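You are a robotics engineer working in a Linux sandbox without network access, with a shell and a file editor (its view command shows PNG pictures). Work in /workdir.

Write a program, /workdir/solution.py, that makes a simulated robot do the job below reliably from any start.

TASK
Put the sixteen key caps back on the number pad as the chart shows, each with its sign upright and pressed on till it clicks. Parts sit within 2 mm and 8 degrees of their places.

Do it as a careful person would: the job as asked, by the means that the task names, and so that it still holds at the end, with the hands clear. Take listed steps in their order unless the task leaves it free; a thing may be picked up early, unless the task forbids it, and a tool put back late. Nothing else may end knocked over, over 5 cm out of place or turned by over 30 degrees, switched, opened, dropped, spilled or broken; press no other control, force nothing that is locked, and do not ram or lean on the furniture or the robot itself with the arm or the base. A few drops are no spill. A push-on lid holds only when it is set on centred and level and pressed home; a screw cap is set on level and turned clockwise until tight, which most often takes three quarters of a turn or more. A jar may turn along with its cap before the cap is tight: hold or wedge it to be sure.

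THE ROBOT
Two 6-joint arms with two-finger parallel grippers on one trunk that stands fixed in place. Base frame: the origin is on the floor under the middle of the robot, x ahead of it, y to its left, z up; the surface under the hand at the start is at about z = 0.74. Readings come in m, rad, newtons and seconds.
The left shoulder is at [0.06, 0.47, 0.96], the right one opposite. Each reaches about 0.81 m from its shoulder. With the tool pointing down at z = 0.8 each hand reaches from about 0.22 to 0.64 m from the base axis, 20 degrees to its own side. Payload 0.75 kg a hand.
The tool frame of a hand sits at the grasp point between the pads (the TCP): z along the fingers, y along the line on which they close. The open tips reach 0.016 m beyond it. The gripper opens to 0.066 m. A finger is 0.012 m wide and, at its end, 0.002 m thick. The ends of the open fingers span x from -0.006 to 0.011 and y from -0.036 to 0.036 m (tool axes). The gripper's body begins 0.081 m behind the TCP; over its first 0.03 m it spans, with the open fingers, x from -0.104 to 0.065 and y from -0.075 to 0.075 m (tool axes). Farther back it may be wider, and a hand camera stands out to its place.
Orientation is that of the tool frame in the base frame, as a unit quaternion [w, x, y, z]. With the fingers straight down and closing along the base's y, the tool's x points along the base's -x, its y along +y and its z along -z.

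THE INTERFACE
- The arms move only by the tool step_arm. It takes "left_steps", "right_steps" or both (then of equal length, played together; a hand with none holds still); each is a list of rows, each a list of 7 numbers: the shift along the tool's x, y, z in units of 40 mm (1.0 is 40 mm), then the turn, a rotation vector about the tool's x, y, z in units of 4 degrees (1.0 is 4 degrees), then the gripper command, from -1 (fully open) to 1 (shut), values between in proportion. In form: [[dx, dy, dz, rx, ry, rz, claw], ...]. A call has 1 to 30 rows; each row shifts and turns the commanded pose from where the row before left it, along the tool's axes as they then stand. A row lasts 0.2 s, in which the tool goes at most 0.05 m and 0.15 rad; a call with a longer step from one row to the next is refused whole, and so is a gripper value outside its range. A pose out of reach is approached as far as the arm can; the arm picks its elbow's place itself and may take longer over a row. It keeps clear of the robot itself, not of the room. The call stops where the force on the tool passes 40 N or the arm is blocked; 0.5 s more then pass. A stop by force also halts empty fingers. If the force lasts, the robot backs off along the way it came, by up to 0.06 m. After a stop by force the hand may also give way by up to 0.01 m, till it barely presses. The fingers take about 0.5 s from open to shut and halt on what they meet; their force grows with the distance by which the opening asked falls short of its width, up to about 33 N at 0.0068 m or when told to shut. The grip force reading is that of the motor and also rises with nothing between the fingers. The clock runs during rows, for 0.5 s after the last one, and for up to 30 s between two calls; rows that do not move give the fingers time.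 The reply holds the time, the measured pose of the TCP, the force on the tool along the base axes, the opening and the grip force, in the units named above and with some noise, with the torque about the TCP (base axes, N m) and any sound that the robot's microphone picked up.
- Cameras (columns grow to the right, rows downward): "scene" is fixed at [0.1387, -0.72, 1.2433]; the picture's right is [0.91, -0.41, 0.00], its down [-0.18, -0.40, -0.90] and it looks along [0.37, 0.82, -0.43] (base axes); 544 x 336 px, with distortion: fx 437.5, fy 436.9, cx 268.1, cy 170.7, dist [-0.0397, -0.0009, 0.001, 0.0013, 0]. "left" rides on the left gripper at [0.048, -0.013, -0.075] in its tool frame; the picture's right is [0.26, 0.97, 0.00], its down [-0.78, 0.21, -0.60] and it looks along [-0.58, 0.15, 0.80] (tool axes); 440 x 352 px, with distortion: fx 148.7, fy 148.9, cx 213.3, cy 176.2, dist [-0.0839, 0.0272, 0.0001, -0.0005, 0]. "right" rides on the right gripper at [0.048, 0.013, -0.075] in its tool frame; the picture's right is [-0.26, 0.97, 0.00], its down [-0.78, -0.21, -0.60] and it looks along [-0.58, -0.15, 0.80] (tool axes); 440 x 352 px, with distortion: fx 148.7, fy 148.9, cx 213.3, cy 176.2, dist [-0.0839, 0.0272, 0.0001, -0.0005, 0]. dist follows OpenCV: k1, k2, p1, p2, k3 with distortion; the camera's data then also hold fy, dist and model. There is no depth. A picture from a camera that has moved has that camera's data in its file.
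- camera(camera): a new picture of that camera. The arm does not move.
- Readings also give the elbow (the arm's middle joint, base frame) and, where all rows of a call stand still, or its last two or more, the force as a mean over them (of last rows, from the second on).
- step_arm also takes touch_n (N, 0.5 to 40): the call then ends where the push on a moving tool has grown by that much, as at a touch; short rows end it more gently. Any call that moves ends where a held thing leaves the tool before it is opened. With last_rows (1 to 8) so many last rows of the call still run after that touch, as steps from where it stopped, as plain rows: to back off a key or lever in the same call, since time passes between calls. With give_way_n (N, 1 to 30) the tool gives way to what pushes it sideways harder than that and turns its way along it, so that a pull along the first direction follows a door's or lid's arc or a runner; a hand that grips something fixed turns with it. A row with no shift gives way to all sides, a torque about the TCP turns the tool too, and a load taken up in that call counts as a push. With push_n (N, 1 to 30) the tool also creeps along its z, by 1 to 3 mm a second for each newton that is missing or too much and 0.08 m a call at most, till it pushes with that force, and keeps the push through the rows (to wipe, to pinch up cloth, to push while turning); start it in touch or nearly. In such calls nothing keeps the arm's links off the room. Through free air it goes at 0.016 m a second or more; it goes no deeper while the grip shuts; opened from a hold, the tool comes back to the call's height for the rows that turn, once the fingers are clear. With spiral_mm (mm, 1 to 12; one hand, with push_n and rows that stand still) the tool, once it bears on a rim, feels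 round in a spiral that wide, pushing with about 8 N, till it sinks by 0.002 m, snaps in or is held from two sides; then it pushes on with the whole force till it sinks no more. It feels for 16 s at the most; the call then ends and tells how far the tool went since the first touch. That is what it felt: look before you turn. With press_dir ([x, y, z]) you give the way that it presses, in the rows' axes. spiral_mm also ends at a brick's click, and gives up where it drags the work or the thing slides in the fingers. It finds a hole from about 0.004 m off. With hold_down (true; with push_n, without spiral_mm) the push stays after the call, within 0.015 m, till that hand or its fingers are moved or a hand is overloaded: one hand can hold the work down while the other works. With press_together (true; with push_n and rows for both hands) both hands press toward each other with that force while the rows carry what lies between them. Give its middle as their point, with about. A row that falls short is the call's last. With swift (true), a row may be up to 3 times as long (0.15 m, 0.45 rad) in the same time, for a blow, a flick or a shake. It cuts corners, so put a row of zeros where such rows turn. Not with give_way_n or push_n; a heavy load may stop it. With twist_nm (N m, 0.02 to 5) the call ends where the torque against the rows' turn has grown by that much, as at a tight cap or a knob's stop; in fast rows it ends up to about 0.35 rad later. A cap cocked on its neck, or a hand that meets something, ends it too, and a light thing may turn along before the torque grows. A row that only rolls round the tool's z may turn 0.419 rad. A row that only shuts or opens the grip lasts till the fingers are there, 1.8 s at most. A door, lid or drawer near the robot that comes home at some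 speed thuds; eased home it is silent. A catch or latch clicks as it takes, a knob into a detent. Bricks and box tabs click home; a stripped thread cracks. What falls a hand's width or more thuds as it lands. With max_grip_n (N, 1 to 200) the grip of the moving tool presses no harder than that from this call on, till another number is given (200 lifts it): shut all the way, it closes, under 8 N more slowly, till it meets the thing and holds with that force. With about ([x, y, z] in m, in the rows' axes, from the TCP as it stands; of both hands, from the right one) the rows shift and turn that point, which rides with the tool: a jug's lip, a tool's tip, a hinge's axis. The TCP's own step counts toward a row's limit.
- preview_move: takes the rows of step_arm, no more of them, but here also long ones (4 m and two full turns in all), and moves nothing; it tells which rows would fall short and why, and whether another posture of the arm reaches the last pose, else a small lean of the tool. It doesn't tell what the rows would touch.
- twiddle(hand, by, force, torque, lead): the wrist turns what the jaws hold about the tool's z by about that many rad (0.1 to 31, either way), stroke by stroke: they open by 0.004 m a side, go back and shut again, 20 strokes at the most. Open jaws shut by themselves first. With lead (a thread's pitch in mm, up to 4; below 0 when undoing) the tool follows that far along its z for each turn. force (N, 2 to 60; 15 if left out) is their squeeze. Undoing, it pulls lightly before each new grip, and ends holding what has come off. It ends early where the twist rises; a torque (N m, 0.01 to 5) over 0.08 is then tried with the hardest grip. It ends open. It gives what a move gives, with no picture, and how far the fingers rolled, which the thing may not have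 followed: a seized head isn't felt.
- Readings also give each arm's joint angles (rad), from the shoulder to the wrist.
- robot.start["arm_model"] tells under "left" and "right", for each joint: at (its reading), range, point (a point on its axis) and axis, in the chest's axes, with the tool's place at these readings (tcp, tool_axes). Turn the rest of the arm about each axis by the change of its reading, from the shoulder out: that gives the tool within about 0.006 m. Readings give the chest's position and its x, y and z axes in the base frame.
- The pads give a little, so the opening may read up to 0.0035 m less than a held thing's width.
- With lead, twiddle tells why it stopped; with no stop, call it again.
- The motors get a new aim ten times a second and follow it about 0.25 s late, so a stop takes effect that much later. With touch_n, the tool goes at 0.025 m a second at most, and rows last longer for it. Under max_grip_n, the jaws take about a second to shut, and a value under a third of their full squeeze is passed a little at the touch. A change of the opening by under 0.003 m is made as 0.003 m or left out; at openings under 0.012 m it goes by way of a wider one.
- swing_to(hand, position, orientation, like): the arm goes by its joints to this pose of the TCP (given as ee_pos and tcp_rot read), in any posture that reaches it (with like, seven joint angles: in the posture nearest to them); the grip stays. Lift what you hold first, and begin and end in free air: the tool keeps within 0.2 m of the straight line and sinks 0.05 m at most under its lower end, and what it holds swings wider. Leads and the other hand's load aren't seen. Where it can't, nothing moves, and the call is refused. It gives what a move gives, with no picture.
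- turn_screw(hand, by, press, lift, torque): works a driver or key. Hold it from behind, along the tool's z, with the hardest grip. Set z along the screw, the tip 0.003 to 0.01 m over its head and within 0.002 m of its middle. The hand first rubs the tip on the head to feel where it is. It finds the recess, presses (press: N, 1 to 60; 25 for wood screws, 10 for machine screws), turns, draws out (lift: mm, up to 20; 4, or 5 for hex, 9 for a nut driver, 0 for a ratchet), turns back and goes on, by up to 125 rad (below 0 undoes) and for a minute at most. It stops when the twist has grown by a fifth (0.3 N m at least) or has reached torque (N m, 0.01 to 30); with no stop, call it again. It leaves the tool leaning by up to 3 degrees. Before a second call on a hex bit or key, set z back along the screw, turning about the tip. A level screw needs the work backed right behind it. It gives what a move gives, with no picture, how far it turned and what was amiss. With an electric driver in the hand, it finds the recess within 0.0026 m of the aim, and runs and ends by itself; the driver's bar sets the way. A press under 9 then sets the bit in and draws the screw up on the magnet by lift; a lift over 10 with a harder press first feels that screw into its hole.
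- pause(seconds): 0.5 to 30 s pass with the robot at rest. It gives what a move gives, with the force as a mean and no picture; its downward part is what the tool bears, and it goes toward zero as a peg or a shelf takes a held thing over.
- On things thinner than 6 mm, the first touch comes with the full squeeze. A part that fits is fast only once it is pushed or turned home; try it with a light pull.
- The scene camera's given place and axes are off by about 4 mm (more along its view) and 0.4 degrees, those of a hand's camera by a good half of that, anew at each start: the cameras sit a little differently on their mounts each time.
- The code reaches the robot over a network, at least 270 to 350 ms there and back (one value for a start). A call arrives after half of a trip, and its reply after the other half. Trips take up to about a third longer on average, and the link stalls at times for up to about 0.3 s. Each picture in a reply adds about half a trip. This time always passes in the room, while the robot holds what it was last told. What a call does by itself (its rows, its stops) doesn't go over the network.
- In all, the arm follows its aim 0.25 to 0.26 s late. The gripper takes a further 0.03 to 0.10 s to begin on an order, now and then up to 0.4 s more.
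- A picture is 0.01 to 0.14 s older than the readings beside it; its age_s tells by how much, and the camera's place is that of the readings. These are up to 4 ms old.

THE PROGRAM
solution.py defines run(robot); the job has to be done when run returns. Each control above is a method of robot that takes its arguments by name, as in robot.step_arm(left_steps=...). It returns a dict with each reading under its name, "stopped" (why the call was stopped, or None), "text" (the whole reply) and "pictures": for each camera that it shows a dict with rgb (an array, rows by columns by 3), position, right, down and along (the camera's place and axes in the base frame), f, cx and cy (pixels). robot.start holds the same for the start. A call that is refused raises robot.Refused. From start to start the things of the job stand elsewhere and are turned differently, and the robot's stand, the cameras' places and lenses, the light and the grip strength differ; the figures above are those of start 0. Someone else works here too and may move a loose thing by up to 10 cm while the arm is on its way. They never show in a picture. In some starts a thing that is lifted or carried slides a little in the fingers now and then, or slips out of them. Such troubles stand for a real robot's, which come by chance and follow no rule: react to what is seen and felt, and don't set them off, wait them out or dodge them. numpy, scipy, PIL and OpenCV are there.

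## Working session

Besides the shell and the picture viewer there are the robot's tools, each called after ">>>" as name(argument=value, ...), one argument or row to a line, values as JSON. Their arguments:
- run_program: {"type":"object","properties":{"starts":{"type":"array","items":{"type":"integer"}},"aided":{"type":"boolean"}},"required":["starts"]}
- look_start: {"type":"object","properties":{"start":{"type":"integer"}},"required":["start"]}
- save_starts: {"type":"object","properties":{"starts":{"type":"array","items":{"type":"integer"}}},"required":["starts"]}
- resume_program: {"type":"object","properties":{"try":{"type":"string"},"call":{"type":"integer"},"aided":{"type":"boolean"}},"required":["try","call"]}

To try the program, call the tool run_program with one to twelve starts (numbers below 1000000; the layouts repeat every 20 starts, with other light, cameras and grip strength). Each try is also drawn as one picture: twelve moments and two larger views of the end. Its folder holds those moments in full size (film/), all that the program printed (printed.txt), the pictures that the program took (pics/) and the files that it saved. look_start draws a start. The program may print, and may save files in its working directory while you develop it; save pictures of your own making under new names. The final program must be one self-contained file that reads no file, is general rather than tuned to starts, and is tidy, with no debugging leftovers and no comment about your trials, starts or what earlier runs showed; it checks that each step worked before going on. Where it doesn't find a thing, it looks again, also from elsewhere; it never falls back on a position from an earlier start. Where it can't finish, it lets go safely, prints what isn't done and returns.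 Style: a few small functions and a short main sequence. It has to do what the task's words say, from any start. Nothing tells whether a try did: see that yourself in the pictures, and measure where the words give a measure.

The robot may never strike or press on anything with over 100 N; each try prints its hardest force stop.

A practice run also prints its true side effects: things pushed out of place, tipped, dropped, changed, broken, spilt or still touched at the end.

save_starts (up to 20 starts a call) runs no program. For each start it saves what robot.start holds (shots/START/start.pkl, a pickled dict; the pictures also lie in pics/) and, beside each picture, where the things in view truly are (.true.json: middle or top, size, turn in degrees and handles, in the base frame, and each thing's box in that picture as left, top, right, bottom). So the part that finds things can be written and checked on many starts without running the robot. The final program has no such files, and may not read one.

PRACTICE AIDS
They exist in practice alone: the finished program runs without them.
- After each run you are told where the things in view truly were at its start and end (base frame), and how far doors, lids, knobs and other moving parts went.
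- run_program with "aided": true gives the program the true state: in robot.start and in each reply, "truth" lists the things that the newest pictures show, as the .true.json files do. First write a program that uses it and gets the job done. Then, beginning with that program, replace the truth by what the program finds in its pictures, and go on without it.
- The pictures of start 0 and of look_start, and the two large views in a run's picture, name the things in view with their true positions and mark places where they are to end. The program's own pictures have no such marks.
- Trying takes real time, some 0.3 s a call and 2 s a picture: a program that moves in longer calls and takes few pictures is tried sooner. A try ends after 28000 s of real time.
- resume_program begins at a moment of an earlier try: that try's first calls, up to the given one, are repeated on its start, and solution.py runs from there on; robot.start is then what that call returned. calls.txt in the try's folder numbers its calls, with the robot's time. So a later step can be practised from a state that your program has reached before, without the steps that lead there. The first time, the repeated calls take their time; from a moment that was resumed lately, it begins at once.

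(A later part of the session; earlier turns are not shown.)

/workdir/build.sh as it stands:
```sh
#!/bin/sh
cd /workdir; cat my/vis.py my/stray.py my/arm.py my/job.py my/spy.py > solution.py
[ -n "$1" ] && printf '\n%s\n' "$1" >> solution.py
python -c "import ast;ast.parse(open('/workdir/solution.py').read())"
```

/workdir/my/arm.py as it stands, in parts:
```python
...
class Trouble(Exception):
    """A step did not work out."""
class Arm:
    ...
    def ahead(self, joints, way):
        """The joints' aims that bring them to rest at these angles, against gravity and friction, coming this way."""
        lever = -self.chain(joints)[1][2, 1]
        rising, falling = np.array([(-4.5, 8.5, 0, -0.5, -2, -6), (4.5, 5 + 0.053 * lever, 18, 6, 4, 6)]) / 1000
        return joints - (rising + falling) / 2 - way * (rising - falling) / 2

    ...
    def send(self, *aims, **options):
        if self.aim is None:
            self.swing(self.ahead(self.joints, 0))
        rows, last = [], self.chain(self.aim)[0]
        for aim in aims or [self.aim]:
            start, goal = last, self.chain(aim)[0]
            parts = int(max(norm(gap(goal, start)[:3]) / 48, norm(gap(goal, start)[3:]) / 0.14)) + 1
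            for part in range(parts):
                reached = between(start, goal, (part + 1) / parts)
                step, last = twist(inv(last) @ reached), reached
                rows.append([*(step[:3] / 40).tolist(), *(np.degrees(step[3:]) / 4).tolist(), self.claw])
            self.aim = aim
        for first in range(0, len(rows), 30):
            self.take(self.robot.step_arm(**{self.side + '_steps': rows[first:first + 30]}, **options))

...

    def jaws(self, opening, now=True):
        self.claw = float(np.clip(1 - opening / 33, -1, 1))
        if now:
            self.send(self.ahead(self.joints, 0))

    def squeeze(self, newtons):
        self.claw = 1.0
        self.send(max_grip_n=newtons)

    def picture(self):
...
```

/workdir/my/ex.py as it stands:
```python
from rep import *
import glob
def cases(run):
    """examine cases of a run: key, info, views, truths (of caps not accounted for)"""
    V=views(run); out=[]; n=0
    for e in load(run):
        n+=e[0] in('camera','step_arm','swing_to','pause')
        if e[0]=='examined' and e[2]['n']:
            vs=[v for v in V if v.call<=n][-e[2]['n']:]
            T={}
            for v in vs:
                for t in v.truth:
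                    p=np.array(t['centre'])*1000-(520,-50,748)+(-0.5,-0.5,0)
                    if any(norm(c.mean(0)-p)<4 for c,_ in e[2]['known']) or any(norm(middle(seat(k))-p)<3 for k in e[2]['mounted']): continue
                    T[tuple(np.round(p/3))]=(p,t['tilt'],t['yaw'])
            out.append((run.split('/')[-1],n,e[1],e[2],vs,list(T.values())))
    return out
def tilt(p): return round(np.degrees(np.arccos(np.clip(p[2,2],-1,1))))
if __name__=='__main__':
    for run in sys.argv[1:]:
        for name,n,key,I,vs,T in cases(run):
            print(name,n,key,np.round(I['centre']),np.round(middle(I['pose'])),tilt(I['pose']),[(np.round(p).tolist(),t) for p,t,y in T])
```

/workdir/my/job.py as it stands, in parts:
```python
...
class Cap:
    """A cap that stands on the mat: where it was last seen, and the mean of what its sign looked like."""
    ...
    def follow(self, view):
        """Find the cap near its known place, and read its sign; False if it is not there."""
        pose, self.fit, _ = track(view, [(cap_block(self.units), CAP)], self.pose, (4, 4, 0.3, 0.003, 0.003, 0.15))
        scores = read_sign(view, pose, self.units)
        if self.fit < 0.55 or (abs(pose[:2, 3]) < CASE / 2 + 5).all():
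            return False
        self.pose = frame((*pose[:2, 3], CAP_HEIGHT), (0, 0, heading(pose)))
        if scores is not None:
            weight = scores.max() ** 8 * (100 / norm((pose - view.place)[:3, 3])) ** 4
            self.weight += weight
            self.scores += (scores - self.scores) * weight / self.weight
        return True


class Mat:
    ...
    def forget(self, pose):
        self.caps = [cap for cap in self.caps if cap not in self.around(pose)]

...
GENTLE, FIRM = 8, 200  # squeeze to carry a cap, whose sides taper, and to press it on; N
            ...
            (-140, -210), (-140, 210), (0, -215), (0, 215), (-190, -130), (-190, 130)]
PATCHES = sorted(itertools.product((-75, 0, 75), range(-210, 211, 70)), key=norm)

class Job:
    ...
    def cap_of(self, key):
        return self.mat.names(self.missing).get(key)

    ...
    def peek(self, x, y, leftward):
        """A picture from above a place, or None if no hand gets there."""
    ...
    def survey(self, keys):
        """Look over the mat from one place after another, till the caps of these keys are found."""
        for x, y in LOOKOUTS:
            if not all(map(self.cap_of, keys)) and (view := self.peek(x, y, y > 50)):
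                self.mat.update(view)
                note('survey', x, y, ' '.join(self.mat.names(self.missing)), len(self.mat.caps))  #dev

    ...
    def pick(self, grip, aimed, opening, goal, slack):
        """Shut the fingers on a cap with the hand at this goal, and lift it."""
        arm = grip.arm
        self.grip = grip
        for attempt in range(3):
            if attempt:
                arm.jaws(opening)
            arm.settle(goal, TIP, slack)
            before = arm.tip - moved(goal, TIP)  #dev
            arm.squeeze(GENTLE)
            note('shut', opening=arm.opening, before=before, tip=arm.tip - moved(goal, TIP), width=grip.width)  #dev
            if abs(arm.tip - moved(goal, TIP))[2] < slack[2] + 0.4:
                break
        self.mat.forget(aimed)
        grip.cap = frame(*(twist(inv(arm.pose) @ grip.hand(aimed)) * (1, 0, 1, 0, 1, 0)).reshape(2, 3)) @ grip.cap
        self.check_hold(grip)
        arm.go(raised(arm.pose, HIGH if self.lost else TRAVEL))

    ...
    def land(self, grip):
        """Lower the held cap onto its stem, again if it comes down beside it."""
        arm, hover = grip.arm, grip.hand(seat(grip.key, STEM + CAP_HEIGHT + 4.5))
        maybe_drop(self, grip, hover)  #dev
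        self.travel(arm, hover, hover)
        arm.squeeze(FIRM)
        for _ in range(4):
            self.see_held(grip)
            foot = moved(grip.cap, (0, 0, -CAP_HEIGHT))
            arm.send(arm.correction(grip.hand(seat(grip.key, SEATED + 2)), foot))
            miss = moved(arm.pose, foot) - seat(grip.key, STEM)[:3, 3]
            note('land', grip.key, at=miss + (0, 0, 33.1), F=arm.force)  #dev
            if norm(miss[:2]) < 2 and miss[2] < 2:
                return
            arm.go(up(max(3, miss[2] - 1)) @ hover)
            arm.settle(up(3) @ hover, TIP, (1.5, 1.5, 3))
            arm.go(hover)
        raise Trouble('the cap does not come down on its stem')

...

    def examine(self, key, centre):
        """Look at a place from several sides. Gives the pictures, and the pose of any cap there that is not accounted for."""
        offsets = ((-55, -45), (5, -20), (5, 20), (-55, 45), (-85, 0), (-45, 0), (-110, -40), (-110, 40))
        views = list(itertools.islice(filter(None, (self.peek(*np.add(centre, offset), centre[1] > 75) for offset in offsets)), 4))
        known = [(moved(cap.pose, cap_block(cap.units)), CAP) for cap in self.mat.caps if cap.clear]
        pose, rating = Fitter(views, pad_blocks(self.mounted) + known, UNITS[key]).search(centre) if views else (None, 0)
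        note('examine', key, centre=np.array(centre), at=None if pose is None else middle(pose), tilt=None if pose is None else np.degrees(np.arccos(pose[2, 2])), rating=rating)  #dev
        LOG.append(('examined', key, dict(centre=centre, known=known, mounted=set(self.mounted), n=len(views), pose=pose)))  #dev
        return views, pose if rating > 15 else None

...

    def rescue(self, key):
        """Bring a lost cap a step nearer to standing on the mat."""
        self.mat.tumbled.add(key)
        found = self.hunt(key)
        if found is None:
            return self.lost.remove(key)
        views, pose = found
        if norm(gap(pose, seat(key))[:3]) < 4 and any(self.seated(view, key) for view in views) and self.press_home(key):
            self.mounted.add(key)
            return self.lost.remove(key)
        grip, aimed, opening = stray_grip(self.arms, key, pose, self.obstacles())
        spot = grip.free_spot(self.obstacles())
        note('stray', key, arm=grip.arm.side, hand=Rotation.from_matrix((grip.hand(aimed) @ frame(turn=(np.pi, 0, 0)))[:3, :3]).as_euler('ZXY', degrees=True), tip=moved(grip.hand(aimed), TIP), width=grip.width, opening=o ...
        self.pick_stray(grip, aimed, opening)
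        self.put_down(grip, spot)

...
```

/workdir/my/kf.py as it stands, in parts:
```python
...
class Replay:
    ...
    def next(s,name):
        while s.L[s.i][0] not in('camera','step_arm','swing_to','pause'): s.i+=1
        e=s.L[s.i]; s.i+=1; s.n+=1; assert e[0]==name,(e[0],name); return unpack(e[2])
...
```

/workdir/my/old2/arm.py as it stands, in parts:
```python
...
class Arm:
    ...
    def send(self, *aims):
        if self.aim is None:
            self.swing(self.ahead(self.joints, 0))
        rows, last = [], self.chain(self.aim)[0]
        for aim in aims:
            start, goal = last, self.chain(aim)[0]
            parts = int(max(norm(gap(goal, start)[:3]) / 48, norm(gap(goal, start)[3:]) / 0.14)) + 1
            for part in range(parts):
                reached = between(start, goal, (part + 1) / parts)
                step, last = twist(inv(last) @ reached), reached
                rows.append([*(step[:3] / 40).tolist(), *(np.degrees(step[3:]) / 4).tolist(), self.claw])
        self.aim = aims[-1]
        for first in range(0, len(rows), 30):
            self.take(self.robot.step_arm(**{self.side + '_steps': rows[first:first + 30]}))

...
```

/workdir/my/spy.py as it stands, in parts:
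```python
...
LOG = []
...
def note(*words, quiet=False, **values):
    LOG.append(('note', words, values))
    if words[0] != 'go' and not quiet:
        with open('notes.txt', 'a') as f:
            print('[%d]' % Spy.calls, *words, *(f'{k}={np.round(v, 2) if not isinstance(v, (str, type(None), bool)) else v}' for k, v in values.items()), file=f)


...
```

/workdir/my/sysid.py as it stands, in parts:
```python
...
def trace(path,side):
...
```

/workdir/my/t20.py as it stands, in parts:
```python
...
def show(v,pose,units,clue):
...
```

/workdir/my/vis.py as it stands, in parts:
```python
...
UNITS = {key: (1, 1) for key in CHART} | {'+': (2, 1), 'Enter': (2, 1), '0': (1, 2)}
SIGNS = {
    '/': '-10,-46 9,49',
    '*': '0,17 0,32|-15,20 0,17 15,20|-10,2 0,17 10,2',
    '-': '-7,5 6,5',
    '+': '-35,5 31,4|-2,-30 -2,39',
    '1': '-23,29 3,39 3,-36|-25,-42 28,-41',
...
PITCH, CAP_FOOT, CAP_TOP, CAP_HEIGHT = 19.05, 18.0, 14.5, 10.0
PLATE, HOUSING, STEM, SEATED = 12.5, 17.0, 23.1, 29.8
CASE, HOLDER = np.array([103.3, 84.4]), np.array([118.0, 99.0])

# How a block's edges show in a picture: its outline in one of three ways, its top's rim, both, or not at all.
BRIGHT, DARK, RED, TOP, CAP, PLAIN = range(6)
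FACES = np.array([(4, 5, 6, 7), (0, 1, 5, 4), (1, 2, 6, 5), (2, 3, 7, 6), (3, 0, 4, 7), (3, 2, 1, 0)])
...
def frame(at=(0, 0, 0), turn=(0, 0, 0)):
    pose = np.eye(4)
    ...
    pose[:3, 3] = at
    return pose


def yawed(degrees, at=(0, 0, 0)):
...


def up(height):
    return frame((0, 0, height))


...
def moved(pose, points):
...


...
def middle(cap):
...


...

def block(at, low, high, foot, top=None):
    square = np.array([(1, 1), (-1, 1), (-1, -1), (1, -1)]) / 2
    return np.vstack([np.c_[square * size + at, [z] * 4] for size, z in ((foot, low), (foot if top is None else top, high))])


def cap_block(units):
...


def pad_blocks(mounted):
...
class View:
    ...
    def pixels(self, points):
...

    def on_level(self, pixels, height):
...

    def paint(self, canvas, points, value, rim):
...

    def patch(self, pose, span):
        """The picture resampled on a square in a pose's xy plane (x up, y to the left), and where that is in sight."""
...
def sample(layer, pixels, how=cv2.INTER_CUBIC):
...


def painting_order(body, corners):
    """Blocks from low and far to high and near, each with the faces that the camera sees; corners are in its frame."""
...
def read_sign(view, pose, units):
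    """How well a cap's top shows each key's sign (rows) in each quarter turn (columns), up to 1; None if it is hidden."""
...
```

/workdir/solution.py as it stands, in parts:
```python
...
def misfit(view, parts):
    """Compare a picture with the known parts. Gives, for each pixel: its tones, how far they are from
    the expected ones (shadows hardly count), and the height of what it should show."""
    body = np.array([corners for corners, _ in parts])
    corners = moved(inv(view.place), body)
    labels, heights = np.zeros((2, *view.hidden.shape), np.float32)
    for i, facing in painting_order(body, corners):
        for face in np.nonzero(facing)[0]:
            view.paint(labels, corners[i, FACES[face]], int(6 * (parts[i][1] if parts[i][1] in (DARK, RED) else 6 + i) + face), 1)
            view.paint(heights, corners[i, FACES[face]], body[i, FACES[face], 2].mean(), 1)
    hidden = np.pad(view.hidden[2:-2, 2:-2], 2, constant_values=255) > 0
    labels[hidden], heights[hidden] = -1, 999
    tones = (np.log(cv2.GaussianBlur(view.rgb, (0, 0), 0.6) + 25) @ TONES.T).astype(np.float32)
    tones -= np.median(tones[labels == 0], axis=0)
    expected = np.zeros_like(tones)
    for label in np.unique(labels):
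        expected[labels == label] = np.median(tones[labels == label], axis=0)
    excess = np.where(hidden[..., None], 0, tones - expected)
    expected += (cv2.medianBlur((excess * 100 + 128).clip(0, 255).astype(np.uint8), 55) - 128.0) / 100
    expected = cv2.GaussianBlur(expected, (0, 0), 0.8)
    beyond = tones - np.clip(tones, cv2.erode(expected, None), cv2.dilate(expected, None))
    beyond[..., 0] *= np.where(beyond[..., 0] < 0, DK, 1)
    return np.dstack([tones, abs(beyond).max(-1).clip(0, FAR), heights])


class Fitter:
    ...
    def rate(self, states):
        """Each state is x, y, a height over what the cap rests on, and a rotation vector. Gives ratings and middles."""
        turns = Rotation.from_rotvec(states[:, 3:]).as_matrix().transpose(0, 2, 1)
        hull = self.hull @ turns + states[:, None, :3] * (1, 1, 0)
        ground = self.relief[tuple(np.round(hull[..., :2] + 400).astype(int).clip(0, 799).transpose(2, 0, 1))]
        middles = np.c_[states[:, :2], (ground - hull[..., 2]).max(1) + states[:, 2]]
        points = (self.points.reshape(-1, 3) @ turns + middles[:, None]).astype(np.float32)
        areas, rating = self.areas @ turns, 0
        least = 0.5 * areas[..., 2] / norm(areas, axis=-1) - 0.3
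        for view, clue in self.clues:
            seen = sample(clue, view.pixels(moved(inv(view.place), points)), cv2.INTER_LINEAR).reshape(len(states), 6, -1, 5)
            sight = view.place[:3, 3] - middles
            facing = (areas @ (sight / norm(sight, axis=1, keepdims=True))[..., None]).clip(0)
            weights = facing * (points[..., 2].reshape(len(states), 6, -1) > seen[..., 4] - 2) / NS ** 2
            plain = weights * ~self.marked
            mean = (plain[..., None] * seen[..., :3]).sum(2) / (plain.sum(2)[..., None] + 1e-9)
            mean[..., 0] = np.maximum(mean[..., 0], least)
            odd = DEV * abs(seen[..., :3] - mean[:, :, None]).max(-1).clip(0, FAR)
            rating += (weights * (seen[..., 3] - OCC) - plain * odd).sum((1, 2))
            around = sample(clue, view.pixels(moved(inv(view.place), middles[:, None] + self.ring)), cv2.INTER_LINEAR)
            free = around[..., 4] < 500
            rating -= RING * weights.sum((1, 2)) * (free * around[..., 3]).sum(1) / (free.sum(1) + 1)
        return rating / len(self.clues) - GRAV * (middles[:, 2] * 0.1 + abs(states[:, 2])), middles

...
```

View /workdir/my/a.png

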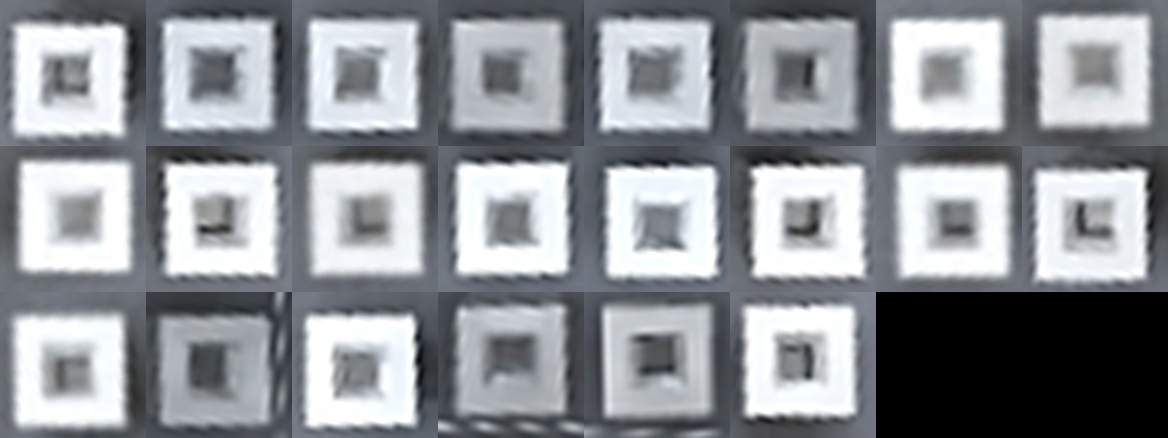

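View /workdir/my/b.png

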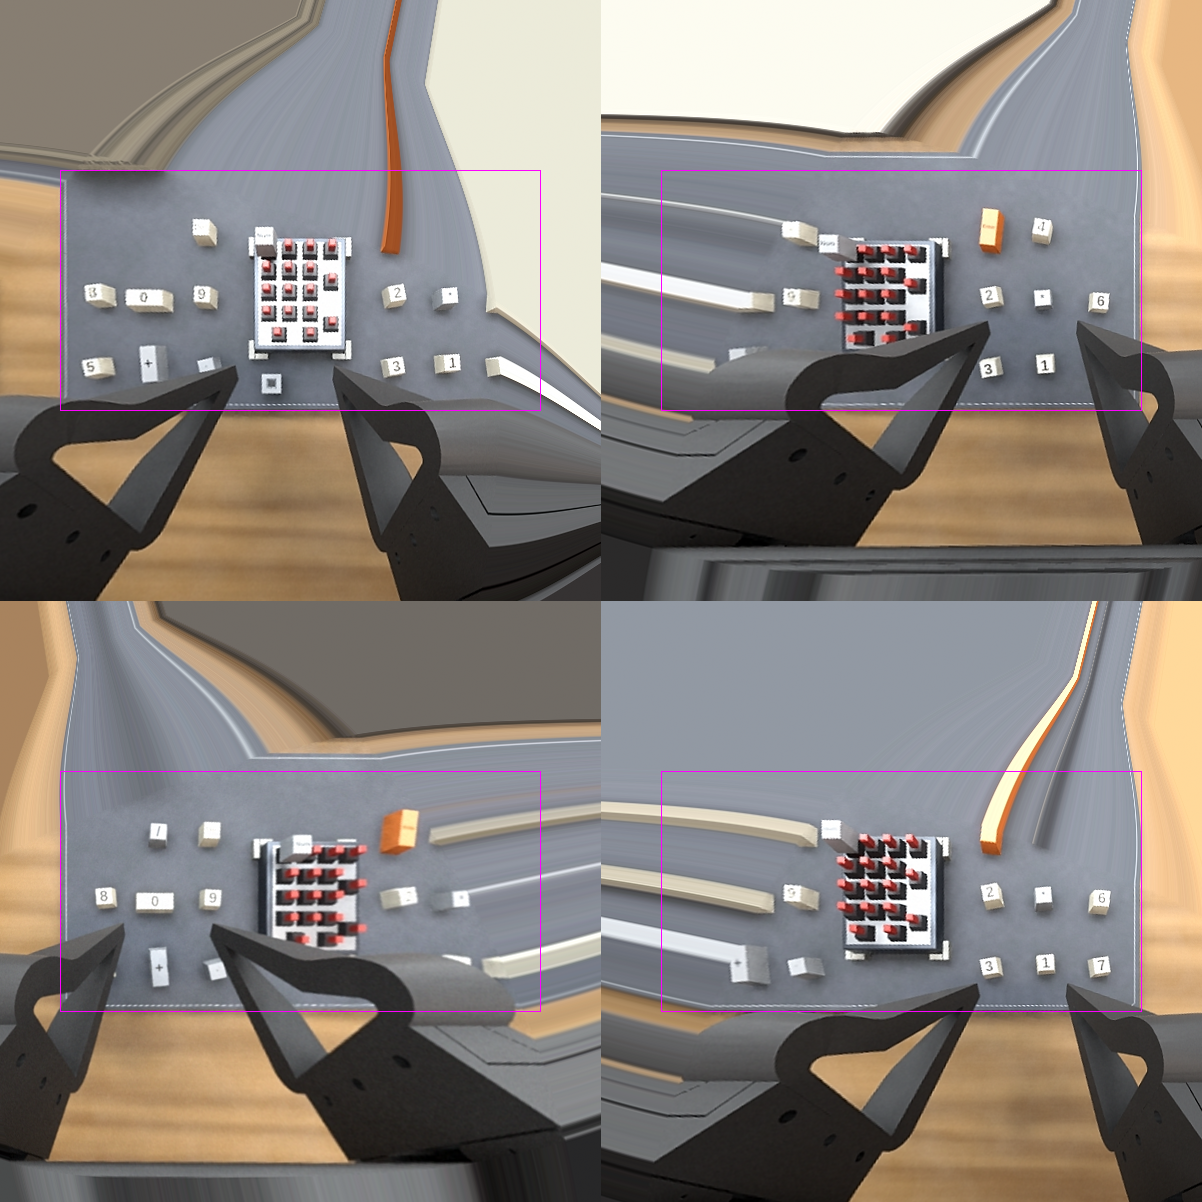

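```bash
cd /workdir/my && python - <<'E'
def rep(a,b):
    global s
    assert s.count(a)==1,(s.count(a),a)
    s=s.replace(a,b)
s=open('vis.py').read()
rep("CASE, HOLDER = np.array([103.3, 84.4]), np.array([118.0, 99.0])\n","CASE, HOLDER = np.array([103.3, 84.4]), np.array([118.0, 99.0])\nMAT_MIDDLE, MAT_SIZE, MAT_HEIGHT = np.array([22, 0]), np.array([264, 480]), 3\n")
rep('''def block(at''','''def on_mat(places, margin=0):
    return (abs(places[..., :2] - MAT_MIDDLE) < MAT_SIZE / 2 - margin).all(-1)


def flipped(cap):
    return cap @ frame((0, 0, -CAP_HEIGHT), (np.pi, 0, 0))


def block(at''')
s+='''

def read_socket(view, pose):
    """How well a cap's face shows the dark square of the socket that is on its underside, up to 1."""
    square = cv2.GaussianBlur(np.pad(np.ones((22, 22), np.float32), 5), (0, 0), 2)
    return cv2.matchTemplate(-view.patch(pose, np.arange(-21, 22) / 3)[0][..., 1], square, cv2.TM_CCOEFF_NORMED).max()
'''
open('vis.py','w').write(s)
s=open('arm.py').read()
rep('''    def jaws(self, opening, now=True):''','''    def jaws(self, opening, now=True, **options):''')
rep('''            self.send(self.ahead(self.joints, 0))

    def squeeze(self, newtons):
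        self.claw = 1.0
        self.send(max_grip_n=newtons)
''','''            self.send(self.ahead(self.joints, 0), **options)
''')
rep("for aim in aims or [self.aim]:","for aim in aims:")
rep('''            self.aim = aim
''','''        self.aim = aims[-1]
''')
open('arm.py','w').write(s)
s=open('job.py').read()
s=s.replace("squeeze(GENTLE)","jaws(0, max_grip_n=GENTLE)").replace("squeeze(FIRM)","jaws(0, max_grip_n=FIRM)")
rep('''            return False
        self.pose = frame''','''            return False
        if scores is not None and read_socket(view, pose) > max(0.7, scores.max()):
            return False
        self.pose = frame''')
a=s.index("    def examine("); b=s.index("    def rescue(")
s=s[:a]+'''    def examine(self, key, centre, reach):
        """Look at a place from several sides. Gives the pictures, and the pose of any cap near it that is not accounted for."""
        offsets = ((-55, -45), (5, -20), (5, 20), (-55, 45), (-85, 0), (-45, 0), (-110, -40), (-110, 40))
        views = list(itertools.islice(filter(None, (self.peek(*np.add(centre, offset), centre[1] > 75) for offset in offsets)), 4))
        known = [(moved(cap.pose, cap_block(cap.units)), CAP) for cap in self.mat.caps if cap.clear]
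        pose, rating = Fitter(views, pad_blocks(self.mounted) + known, key).search(centre, reach) if views else (None, 0)
        note('examine', key, centre=np.array(centre), at=None if pose is None else middle(pose), tilt=None if pose is None else np.degrees(np.arccos(pose[2, 2])), rating=rating)  #dev
        LOG.append(('examined', key, dict(centre=centre, reach=reach, known=known, mounted=set(self.mounted), n=len(views), pose=pose)))  #dev
        if rating > 12 and reach > 40 and norm(middle(pose)[:2] - centre) > 30:
            return self.examine(key, middle(pose)[:2], 30)
        return views, pose if rating > 20 else None

    def hunt(self, key):
        """Search for a lost cap, first where it was left. Gives pictures and its pose, or None if it stands on the mat."""
        for count, centre in enumerate([self.mat.last[key][:2, 3]] * 2 + PATCHES):
            if count == 3:
                self.survey([key])
            if (cap := self.cap_of(key)) and cap.clear:
                return None
            views, pose = self.examine(key, centre, 100)
            if pose is None:
                continue
            self.mat.forget(pose)
            cap = Cap(frame((*pose[:2, 3], CAP_HEIGHT), (0, 0, np.arctan2(pose[1, 0], pose[0, 0]))), UNITS[key])
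            standing = abs(pose[2, 2]) > 0.9 and middle(pose)[2] < 8 and on_mat(middle(pose), 6)
            if not (standing and sum(cap.follow(view) for view in views) and cap.clear):
                turns = [pose @ yawed(yaw) for yaw in range(0, 360, 90 * max(UNITS[key]))]
                self.mat.last[key] = max(turns, key=lambda turned: np.trace(turned[:3, :3].T @ self.mat.last[key][:3, :3]))
                return views, self.mat.last[key]
            self.mat.caps.append(cap)
        raise Trouble('its cap is nowhere to be seen')

'''+s[b:]
rep("PATCHES = sorted(itertools.product((-75, 0, 75), range(-210, 211, 70)), key=norm)","PATCHES = [(0, 0), (-40, -130), (-40, 130), (-130, 0), (70, -120), (70, 120), (90, 0), (0, -230), (0, 230), (-140, -160), (-140, 160)]")
open('job.py','w').write(s)
E
cat > stray.py <<'E'


# ---------------------------------------------------------------- a cap that lies askew

TONES = np.array([(0.3, 0.5, 0.2), (1.5, -1.5, 0), (1, 1, -2)])  # lightness, redness and yellowness, from log colours
FAR, NS, GRAV, DK, OCC, RING, DEV, MARK = 0.5, 5, 3.0, 0.1, 0.05, 1.0, 1.0, 25


def misfit(view, parts):
    """Compare a picture with the known parts. Gives, for each pixel: its tones, how far they are from
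    the expected ones (shadows hardly count), and the height of what it should show."""
    body = np.array([corners for corners, _ in parts])
    corners = moved(inv(view.place), body)
    ground = view.on_level(np.indices(view.hidden.shape, np.float32)[::-1].transpose(1, 2, 0).copy(), 0)
    labels = on_mat(ground).reshape(view.hidden.shape).astype(np.float32)
    heights = (labels - 1) * MAT_HEIGHT
    for i, facing in painting_order(body, corners):
        for face in np.nonzero(facing)[0]:
            view.paint(labels, corners[i, FACES[face]], int(6 * (parts[i][1] if parts[i][1] in (DARK, RED) else 6 + i) + face), 1)
            view.paint(heights, corners[i, FACES[face]], body[i, FACES[face], 2].mean(), 1)
    hidden = np.pad(view.hidden[2:-2, 2:-2], 2, constant_values=255) > 0
    labels[hidden], heights[hidden] = -1, 999
    tones = (np.log(cv2.GaussianBlur(view.rgb, (0, 0), 0.6) + 25) @ TONES.T).astype(np.float32)
    expected = np.zeros_like(tones)
    for label in np.unique(labels):
        expected[labels == label] = np.median(tones[labels == label], axis=0)
    mat = np.median(tones[labels == labels[(labels == 0) | (labels == 1)].max()], axis=0)
    excess = np.where(hidden[..., None], 0, tones - expected)
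    expected += (cv2.medianBlur((excess * 100 + 128).clip(0, 255).astype(np.uint8), 55) - 128.0) / 100
    expected = cv2.GaussianBlur(expected, (0, 0), 0.8)
    beyond = tones - np.clip(tones, cv2.erode(expected, None), cv2.dilate(expected, None))
    beyond[..., 0] *= np.where(beyond[..., 0] < 0, DK, 1)
    return np.dstack([tones - mat, abs(beyond).max(-1).clip(0, FAR), heights])


class Fitter:
    """Rates poses of a key's cap by how much better they explain some pictures than the known parts alone."""

    def __init__(self, views, parts, key):
        self.key, self.clues = key, [(view, misfit(view, parts)) for view in views]
        quads = (cap_block(UNITS[key]) + (0, 0, CAP_HEIGHT / 2))[FACES]
        shares = (np.arange(NS) + 0.5) / NS
        rows = quads[:, None, :2] + shares[:, None, None] * (quads[:, None, :1:-1] - quads[:, None, :2])
        self.points = (rows[:, :, :1] + shares[:, None] * (rows[:, :, 1:] - rows[:, :, :1])).reshape(6, -1, 3)
        self.areas = np.cross(quads[:, 2] - quads[:, 0], quads[:, 3] - quads[:, 1]) / 2
        self.ring = (norm(quads[5, 0]) + 4) * np.array([(np.cos(angle), np.sin(angle), 0) for angle in np.arange(20) * np.pi / 10])
        self.marked = abs(self.points[..., :2]).max(-1) < 4.5
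        self.hull = np.vstack([*self.points, *quads[[0, 5]]])
        self.relief = (on_mat(np.indices((800, 800)).transpose(1, 2, 0) - 400) - np.float32(1)) * MAT_HEIGHT
        for corners, _ in sorted(parts, key=lambda part: part[0][4, 2]):
            cv2.fillConvexPoly(self.relief, np.round(corners[4:, 1::-1] + 400).astype(np.int32), corners[4, 2])

    def rate(self, states):
        """Each state is x, y, a height over what the cap rests on, and a rotation vector. Gives ratings and middles."""
        turns = Rotation.from_rotvec(states[:, 3:]).as_matrix().transpose(0, 2, 1)
        hull = self.hull @ turns + states[:, None, :3] * (1, 1, 0)
        ground = self.relief[tuple(np.round(hull[..., :2] + 400).astype(int).clip(0, 799).transpose(2, 0, 1))]
        middles = np.c_[states[:, :2], (ground - hull[..., 2]).max(1) + states[:, 2]]
        points = (self.points.reshape(-1, 3) @ turns + middles[:, None]).astype(np.float32)
        areas, rating = self.areas @ turns, 0
        darkest = 0.5 * areas[..., 2] / norm(areas, axis=-1) - 0.3
        for view, clue in self.clues:
            seen, around = (sample(clue, view.pixels(moved(inv(view.place), where)), cv2.INTER_LINEAR) for where in (points, middles[:, None] + self.ring))
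            seen, sight = seen.reshape(len(states), 6, -1, 5), view.place[:3, 3] - middles
            facing = (areas @ (sight / norm(sight, axis=1, keepdims=True))[..., None]).clip(0)
            weights = facing * (points[..., 2].reshape(len(states), 6, -1) > seen[..., 4] - 2) / NS ** 2
            plain = weights * ~self.marked
            mean = (plain[..., None] * seen[..., :3]).sum(2) / (plain.sum(2)[..., None] + 1e-9)
            mean[..., 0] = np.maximum(mean[..., 0], darkest)
            uneven = DEV * abs(seen[..., :3] - mean[:, :, None]).max(-1).clip(0, FAR)
            clutter = RING * np.average(around[..., 3], axis=1, weights=(around[..., 4] < 500) + 0.01)
            rating += (weights * (seen[..., 3] - OCC - clutter[:, None, None]) - plain * uneven).sum((1, 2))
        return rating / len(self.clues) - 0.1 * middles[:, 2] - GRAV * abs(states[:, 2]), middles

    def improve(self, states, scales, rng):
        for scale in scales:
            steps = rng.normal(size=(len(states), 40, 6)) * (3, 3, 1, 0.5, 0.5, 0.5) * scale * np.linspace(0, 1, 40)[:, None]
            steps, tried = steps.reshape(-1, 6), np.repeat(states, 40, axis=0)
            tried = np.c_[tried[:, :3] + steps[:, :3], (Rotation.from_rotvec(steps[:, 3:]) * Rotation.from_rotvec(tried[:, 3:])).as_rotvec()]
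            states = tried[self.rate(tried)[0].reshape(-1, 40).argmax(1) + np.arange(0, len(tried), 40)]
        return states[np.argsort(-self.rate(states)[0])]

    def marks(self, pose):
        """How well the pictures show the sign and the socket where a cap at this pose has them."""
        total = 0
        for (view, _), (face, on_top) in itertools.product(self.clues, ((pose, True), (flipped(pose), False))):
            sight = (view.place - face)[:3, 3]
            scores = read_sign(view, face, UNITS[self.key])
            if scores is not None:
                score = scores[list(SIGNS).index(self.key)].max() if on_top else read_socket(view, face)
                total += (score - 0.55) * max(0, face[:3, 2] @ sight / norm(sight) - 0.2)
        return total / len(self.clues)

    def search(self, centre, reach):
        """The best pose within reach of a place, and its rating."""
        rng = np.random.default_rng(0)
        states = np.c_[centre + rng.uniform(-reach, reach, (8000, 2)), np.zeros(8000), Rotation.random(8000, rng).as_rotvec()]
        states = self.improve(states[np.argsort(-self.rate(states)[0])[:30]], np.geomspace(3, 0.5, 8), rng)[:12]
        upturned = Rotation.from_rotvec(states[:, 3:]) * Rotation.from_rotvec((np.pi, 0, 0))
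        states = self.improve(np.vstack([states, np.c_[states[:, :3], upturned.as_rotvec()]]), np.geomspace(0.8, 0.06, 12), rng)
        ratings, middles = self.rate(states)
        poses = [frame(at, state[3:]) @ up(CAP_HEIGHT / 2) for at, state in zip(middles, states)]
        ratings += MARK * np.array([self.marks(pose) for pose in poses])
        self.all = sorted(zip(ratings, poses), key=lambda x: -x[0])  #dev
        return poses[ratings.argmax()], ratings.max()
E
cat > t28.py <<'E'
from ex import *
from multiprocessing import Pool
import os
def old():
    for run,a,b,centre,key in [('015_start9',177,186,(0,0),'9'),('015_start16',291,300,(0,0),'1'),('015_start18',110,119,(0,0),'7'),('015_start15',236,245,(70,-60),'6'),('014_start8',270,282,(30,-40),'6'),('014_start6',76,84,(-80,20),'-')]:
        V=[v for v in views('../runs/'+run) if a<=v.call<=b][:4]
        T=[(np.array(t['centre'])*1000-(520.5,-49.5,748),t) for v in V for t in v.truth]
        flat={tuple(np.round(p[:2]/4)):(p,t) for p,t in T if t['tilt']<3 and p[2]<7}
        known=[(moved(yawed(t['yaw']+90,(p[0],p[1],10)),cap_block((1,1) if t['size'][0]==t['size'][1] else (1,2) if t['size'][0]>t['size'][1] else (2,1))),CAP) for p,t in flat.values()]
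        yield run,a,key,dict(centre=centre,mounted=V[0].info['mounted'],known=known),V,[(p,t['tilt'],t['yaw']) for p,t in T if t['tilt']>3 or p[2]>25.6]
C=[]
for r in sys.argv[2:]:
    C+=list(old()) if r=='old' else cases('../runs/'+r)
exec(sys.argv[1])
def one(i):
    name,n,key,I,vs,T=C[i]; t0=time.time()
    F=Fitter(vs,pad_blocks(I['mounted'])+I['known'],key); pose,r=F.search(I['centre'],I.get('reach',100)); m=middle(pose)
    near=[t for t in T if norm(t[0]-m)<12]
    alt=next((round(r-q) for q,P in F.all if abs(tilt(P)-tilt(pose))>25),99)
    if near:
        p,t,_=min(near,key=lambda t:norm(t[0]-m)); s='hit d=%s dt=%d (true %d z%d) margin %d'%(np.round(m-p,1),tilt(pose)-t,t,p[2],alt)
        if norm(m-p)>2.5 or abs(tilt(pose)-t)>14: s+='  <<<<'
    else: s='none %s tilt %d; strays %s'%(np.round(m),tilt(pose),[(np.round(p).tolist(),t) for p,t,_ in T if norm(p[:2]-I['centre'],np.inf)<I.get('reach',100)])
    return '%s %d %s r=%.0f %s %.0fs'%(name[-7:],n,key,r,s,time.time()-t0)
cv2.setNumThreads(1)
with Pool(2) as P:
    for s in P.imap(one,range(len(C))): print(s,flush=True)
E
OMP_NUM_THREADS=1 OPENBLAS_NUM_THREADS=1 python t28.py "" old 025_start1 025_start2
```

```text
_start9 177 9 r=44 hit d=[-0.9 -0.9 -1. ] dt=-2 (true 54 z24) margin 4 16s
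start16 291 1 r=51 hit d=[-0.5 -1.2  1.6] dt=2 (true 0 z26) margin 28 17s
start18 110 7 r=58 hit d=[ 1.5 -1.1  0.3] dt=-7 (true 180 z18) margin 17 13s
start15 236 6 r=28 hit d=[-0.1 -0.5  0.9] dt=0 (true 99 z8) margin 11 13s
_start8 270 6 r=25 hit d=[-0.7  0.2  0.4] dt=2 (true 99 z8) margin 26 11s
_start6 76 - r=27 hit d=[1.  0.7 0.4] dt=-8 (true 99 z8) margin 25 11s
_start1 47 / r=78 hit d=[ 0.3 -0.2  1.2] dt=7 (true 0 z5) margin 8 11s
_start1 57 / r=85 hit d=[0.4 0.2 0.5] dt=3 (true 0 z5) margin 8 12s
_start1 108 * r=89 hit d=[ 1.1 -0.2  0.3] dt=2 (true 0 z5) margin 12 11s
_start1 133 * r=63 hit d=[0.2 0.8 0.3] dt=1 (true 0 z5) margin 12 11s
_start1 141 * r=85 hit d=[0.5 0.6 0.8] dt=5 (true 0 z5) margin 10 12s
_start1 198 7 r=85 hit d=[ 0.3 -0.1  0.3] dt=2 (true 0 z5) margin 7 12s
_start1 206 7 r=119 hit d=[ 0.3 -0.2  0.4] dt=2 (true 0 z5) margin 9 11s
_start1 235 7 r=115 hit d=[0.3 0.4 0.4] dt=2 (true 0 z5) margin 7 12s
_start1 273 8 r=122 hit d=[ 0.3  0.2 -0.5] dt=-1 (true 16 z8) margin 9 13s
_start1 312 8 r=120 hit d=[0.3 0.  0.3] dt=2 (true 0 z5) margin 5 13s
_start2 38 / r=123 hit d=[0.9 1.1 1.6] dt=-11 (true 180 z5) margin 17 11s
_start2 70 / r=4 none [-133.  -45.    5.] tilt 105; strays [] 11s
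_start2 78 / r=109 hit d=[-0.2  0.1  0.6] dt=3 (true 0 z5) margin 4 12s
_start2 86 / r=-1 none [ -86. -165.    5.] tilt 180; strays [] 11s
_start2 95 / r=114 hit d=[-0.   0.2  0.7] dt=5 (true 0 z5) margin 4 12s
_start2 104 / r=3 none [-134.  -80.    7.] tilt 102; strays [] 11s
_start2 112 / r=-0 none [-202. -108.    2.] tilt 180; strays [] 22s
_start2 120 / r=78 hit d=[-0.1 -0.1  0.4] dt=2 (true 0 z5) margin 1 26s
_start2 128 / r=3 none [-135. -164.    7.] tilt 70; strays [] 17s
_start2 136 / r=3 none [-130.   -7.    7.] tilt 98; strays [] 14s
_start2 144 / r=-1 none [ -19. -168.    5.] tilt 180; strays [] 13s
_start2 154 / r=112 hit d=[0.2 0.3 0.6] dt=5 (true 0 z5) margin 3 15s
_start2 320 / r=123 hit d=[0.7 0.1 2.3] dt=-17 (true 180 z5) margin 33  <<<< 17s
_start2 562 * r=65 hit d=[0.8 0.5 0.2] dt=1 (true 0 z5) margin 8 16s
_start2 604 7 r=59 hit d=[0.6 0.5 0.5] dt=-6 (true 180 z5) margin 7 15s
_start2 657 8 r=108 hit d=[0.3 0.4 0.9] dt=5 (true 0 z5) margin 10 16s
_start2 665 8 r=66 hit d=[0.6 0.4 0.5] dt=3 (true 0 z5) margin 6 15s
```

```bash
cd /workdir/my && python - <<'E'
def rep(a,b):
    global s
    assert s.count(a)==1,(s.count(a),a)
    s=s.replace(a,b)
s=open('stray.py').read()
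rep("- 0.1 * middles[:, 2] - GRAV","- TALL * (middles[:, 2] - ground.max(1) - CAP_HEIGHT / 2).clip(0) - GRAV")
rep("MARK = 0.5","MARK, TALL = 0.5"); rep("1.0, 25\n","1.0, 25, 1.5\n")
open('stray.py','w').write(s)
E
cd .. && ./build.sh "DROP=0.4"
```

```text
(no output)
```

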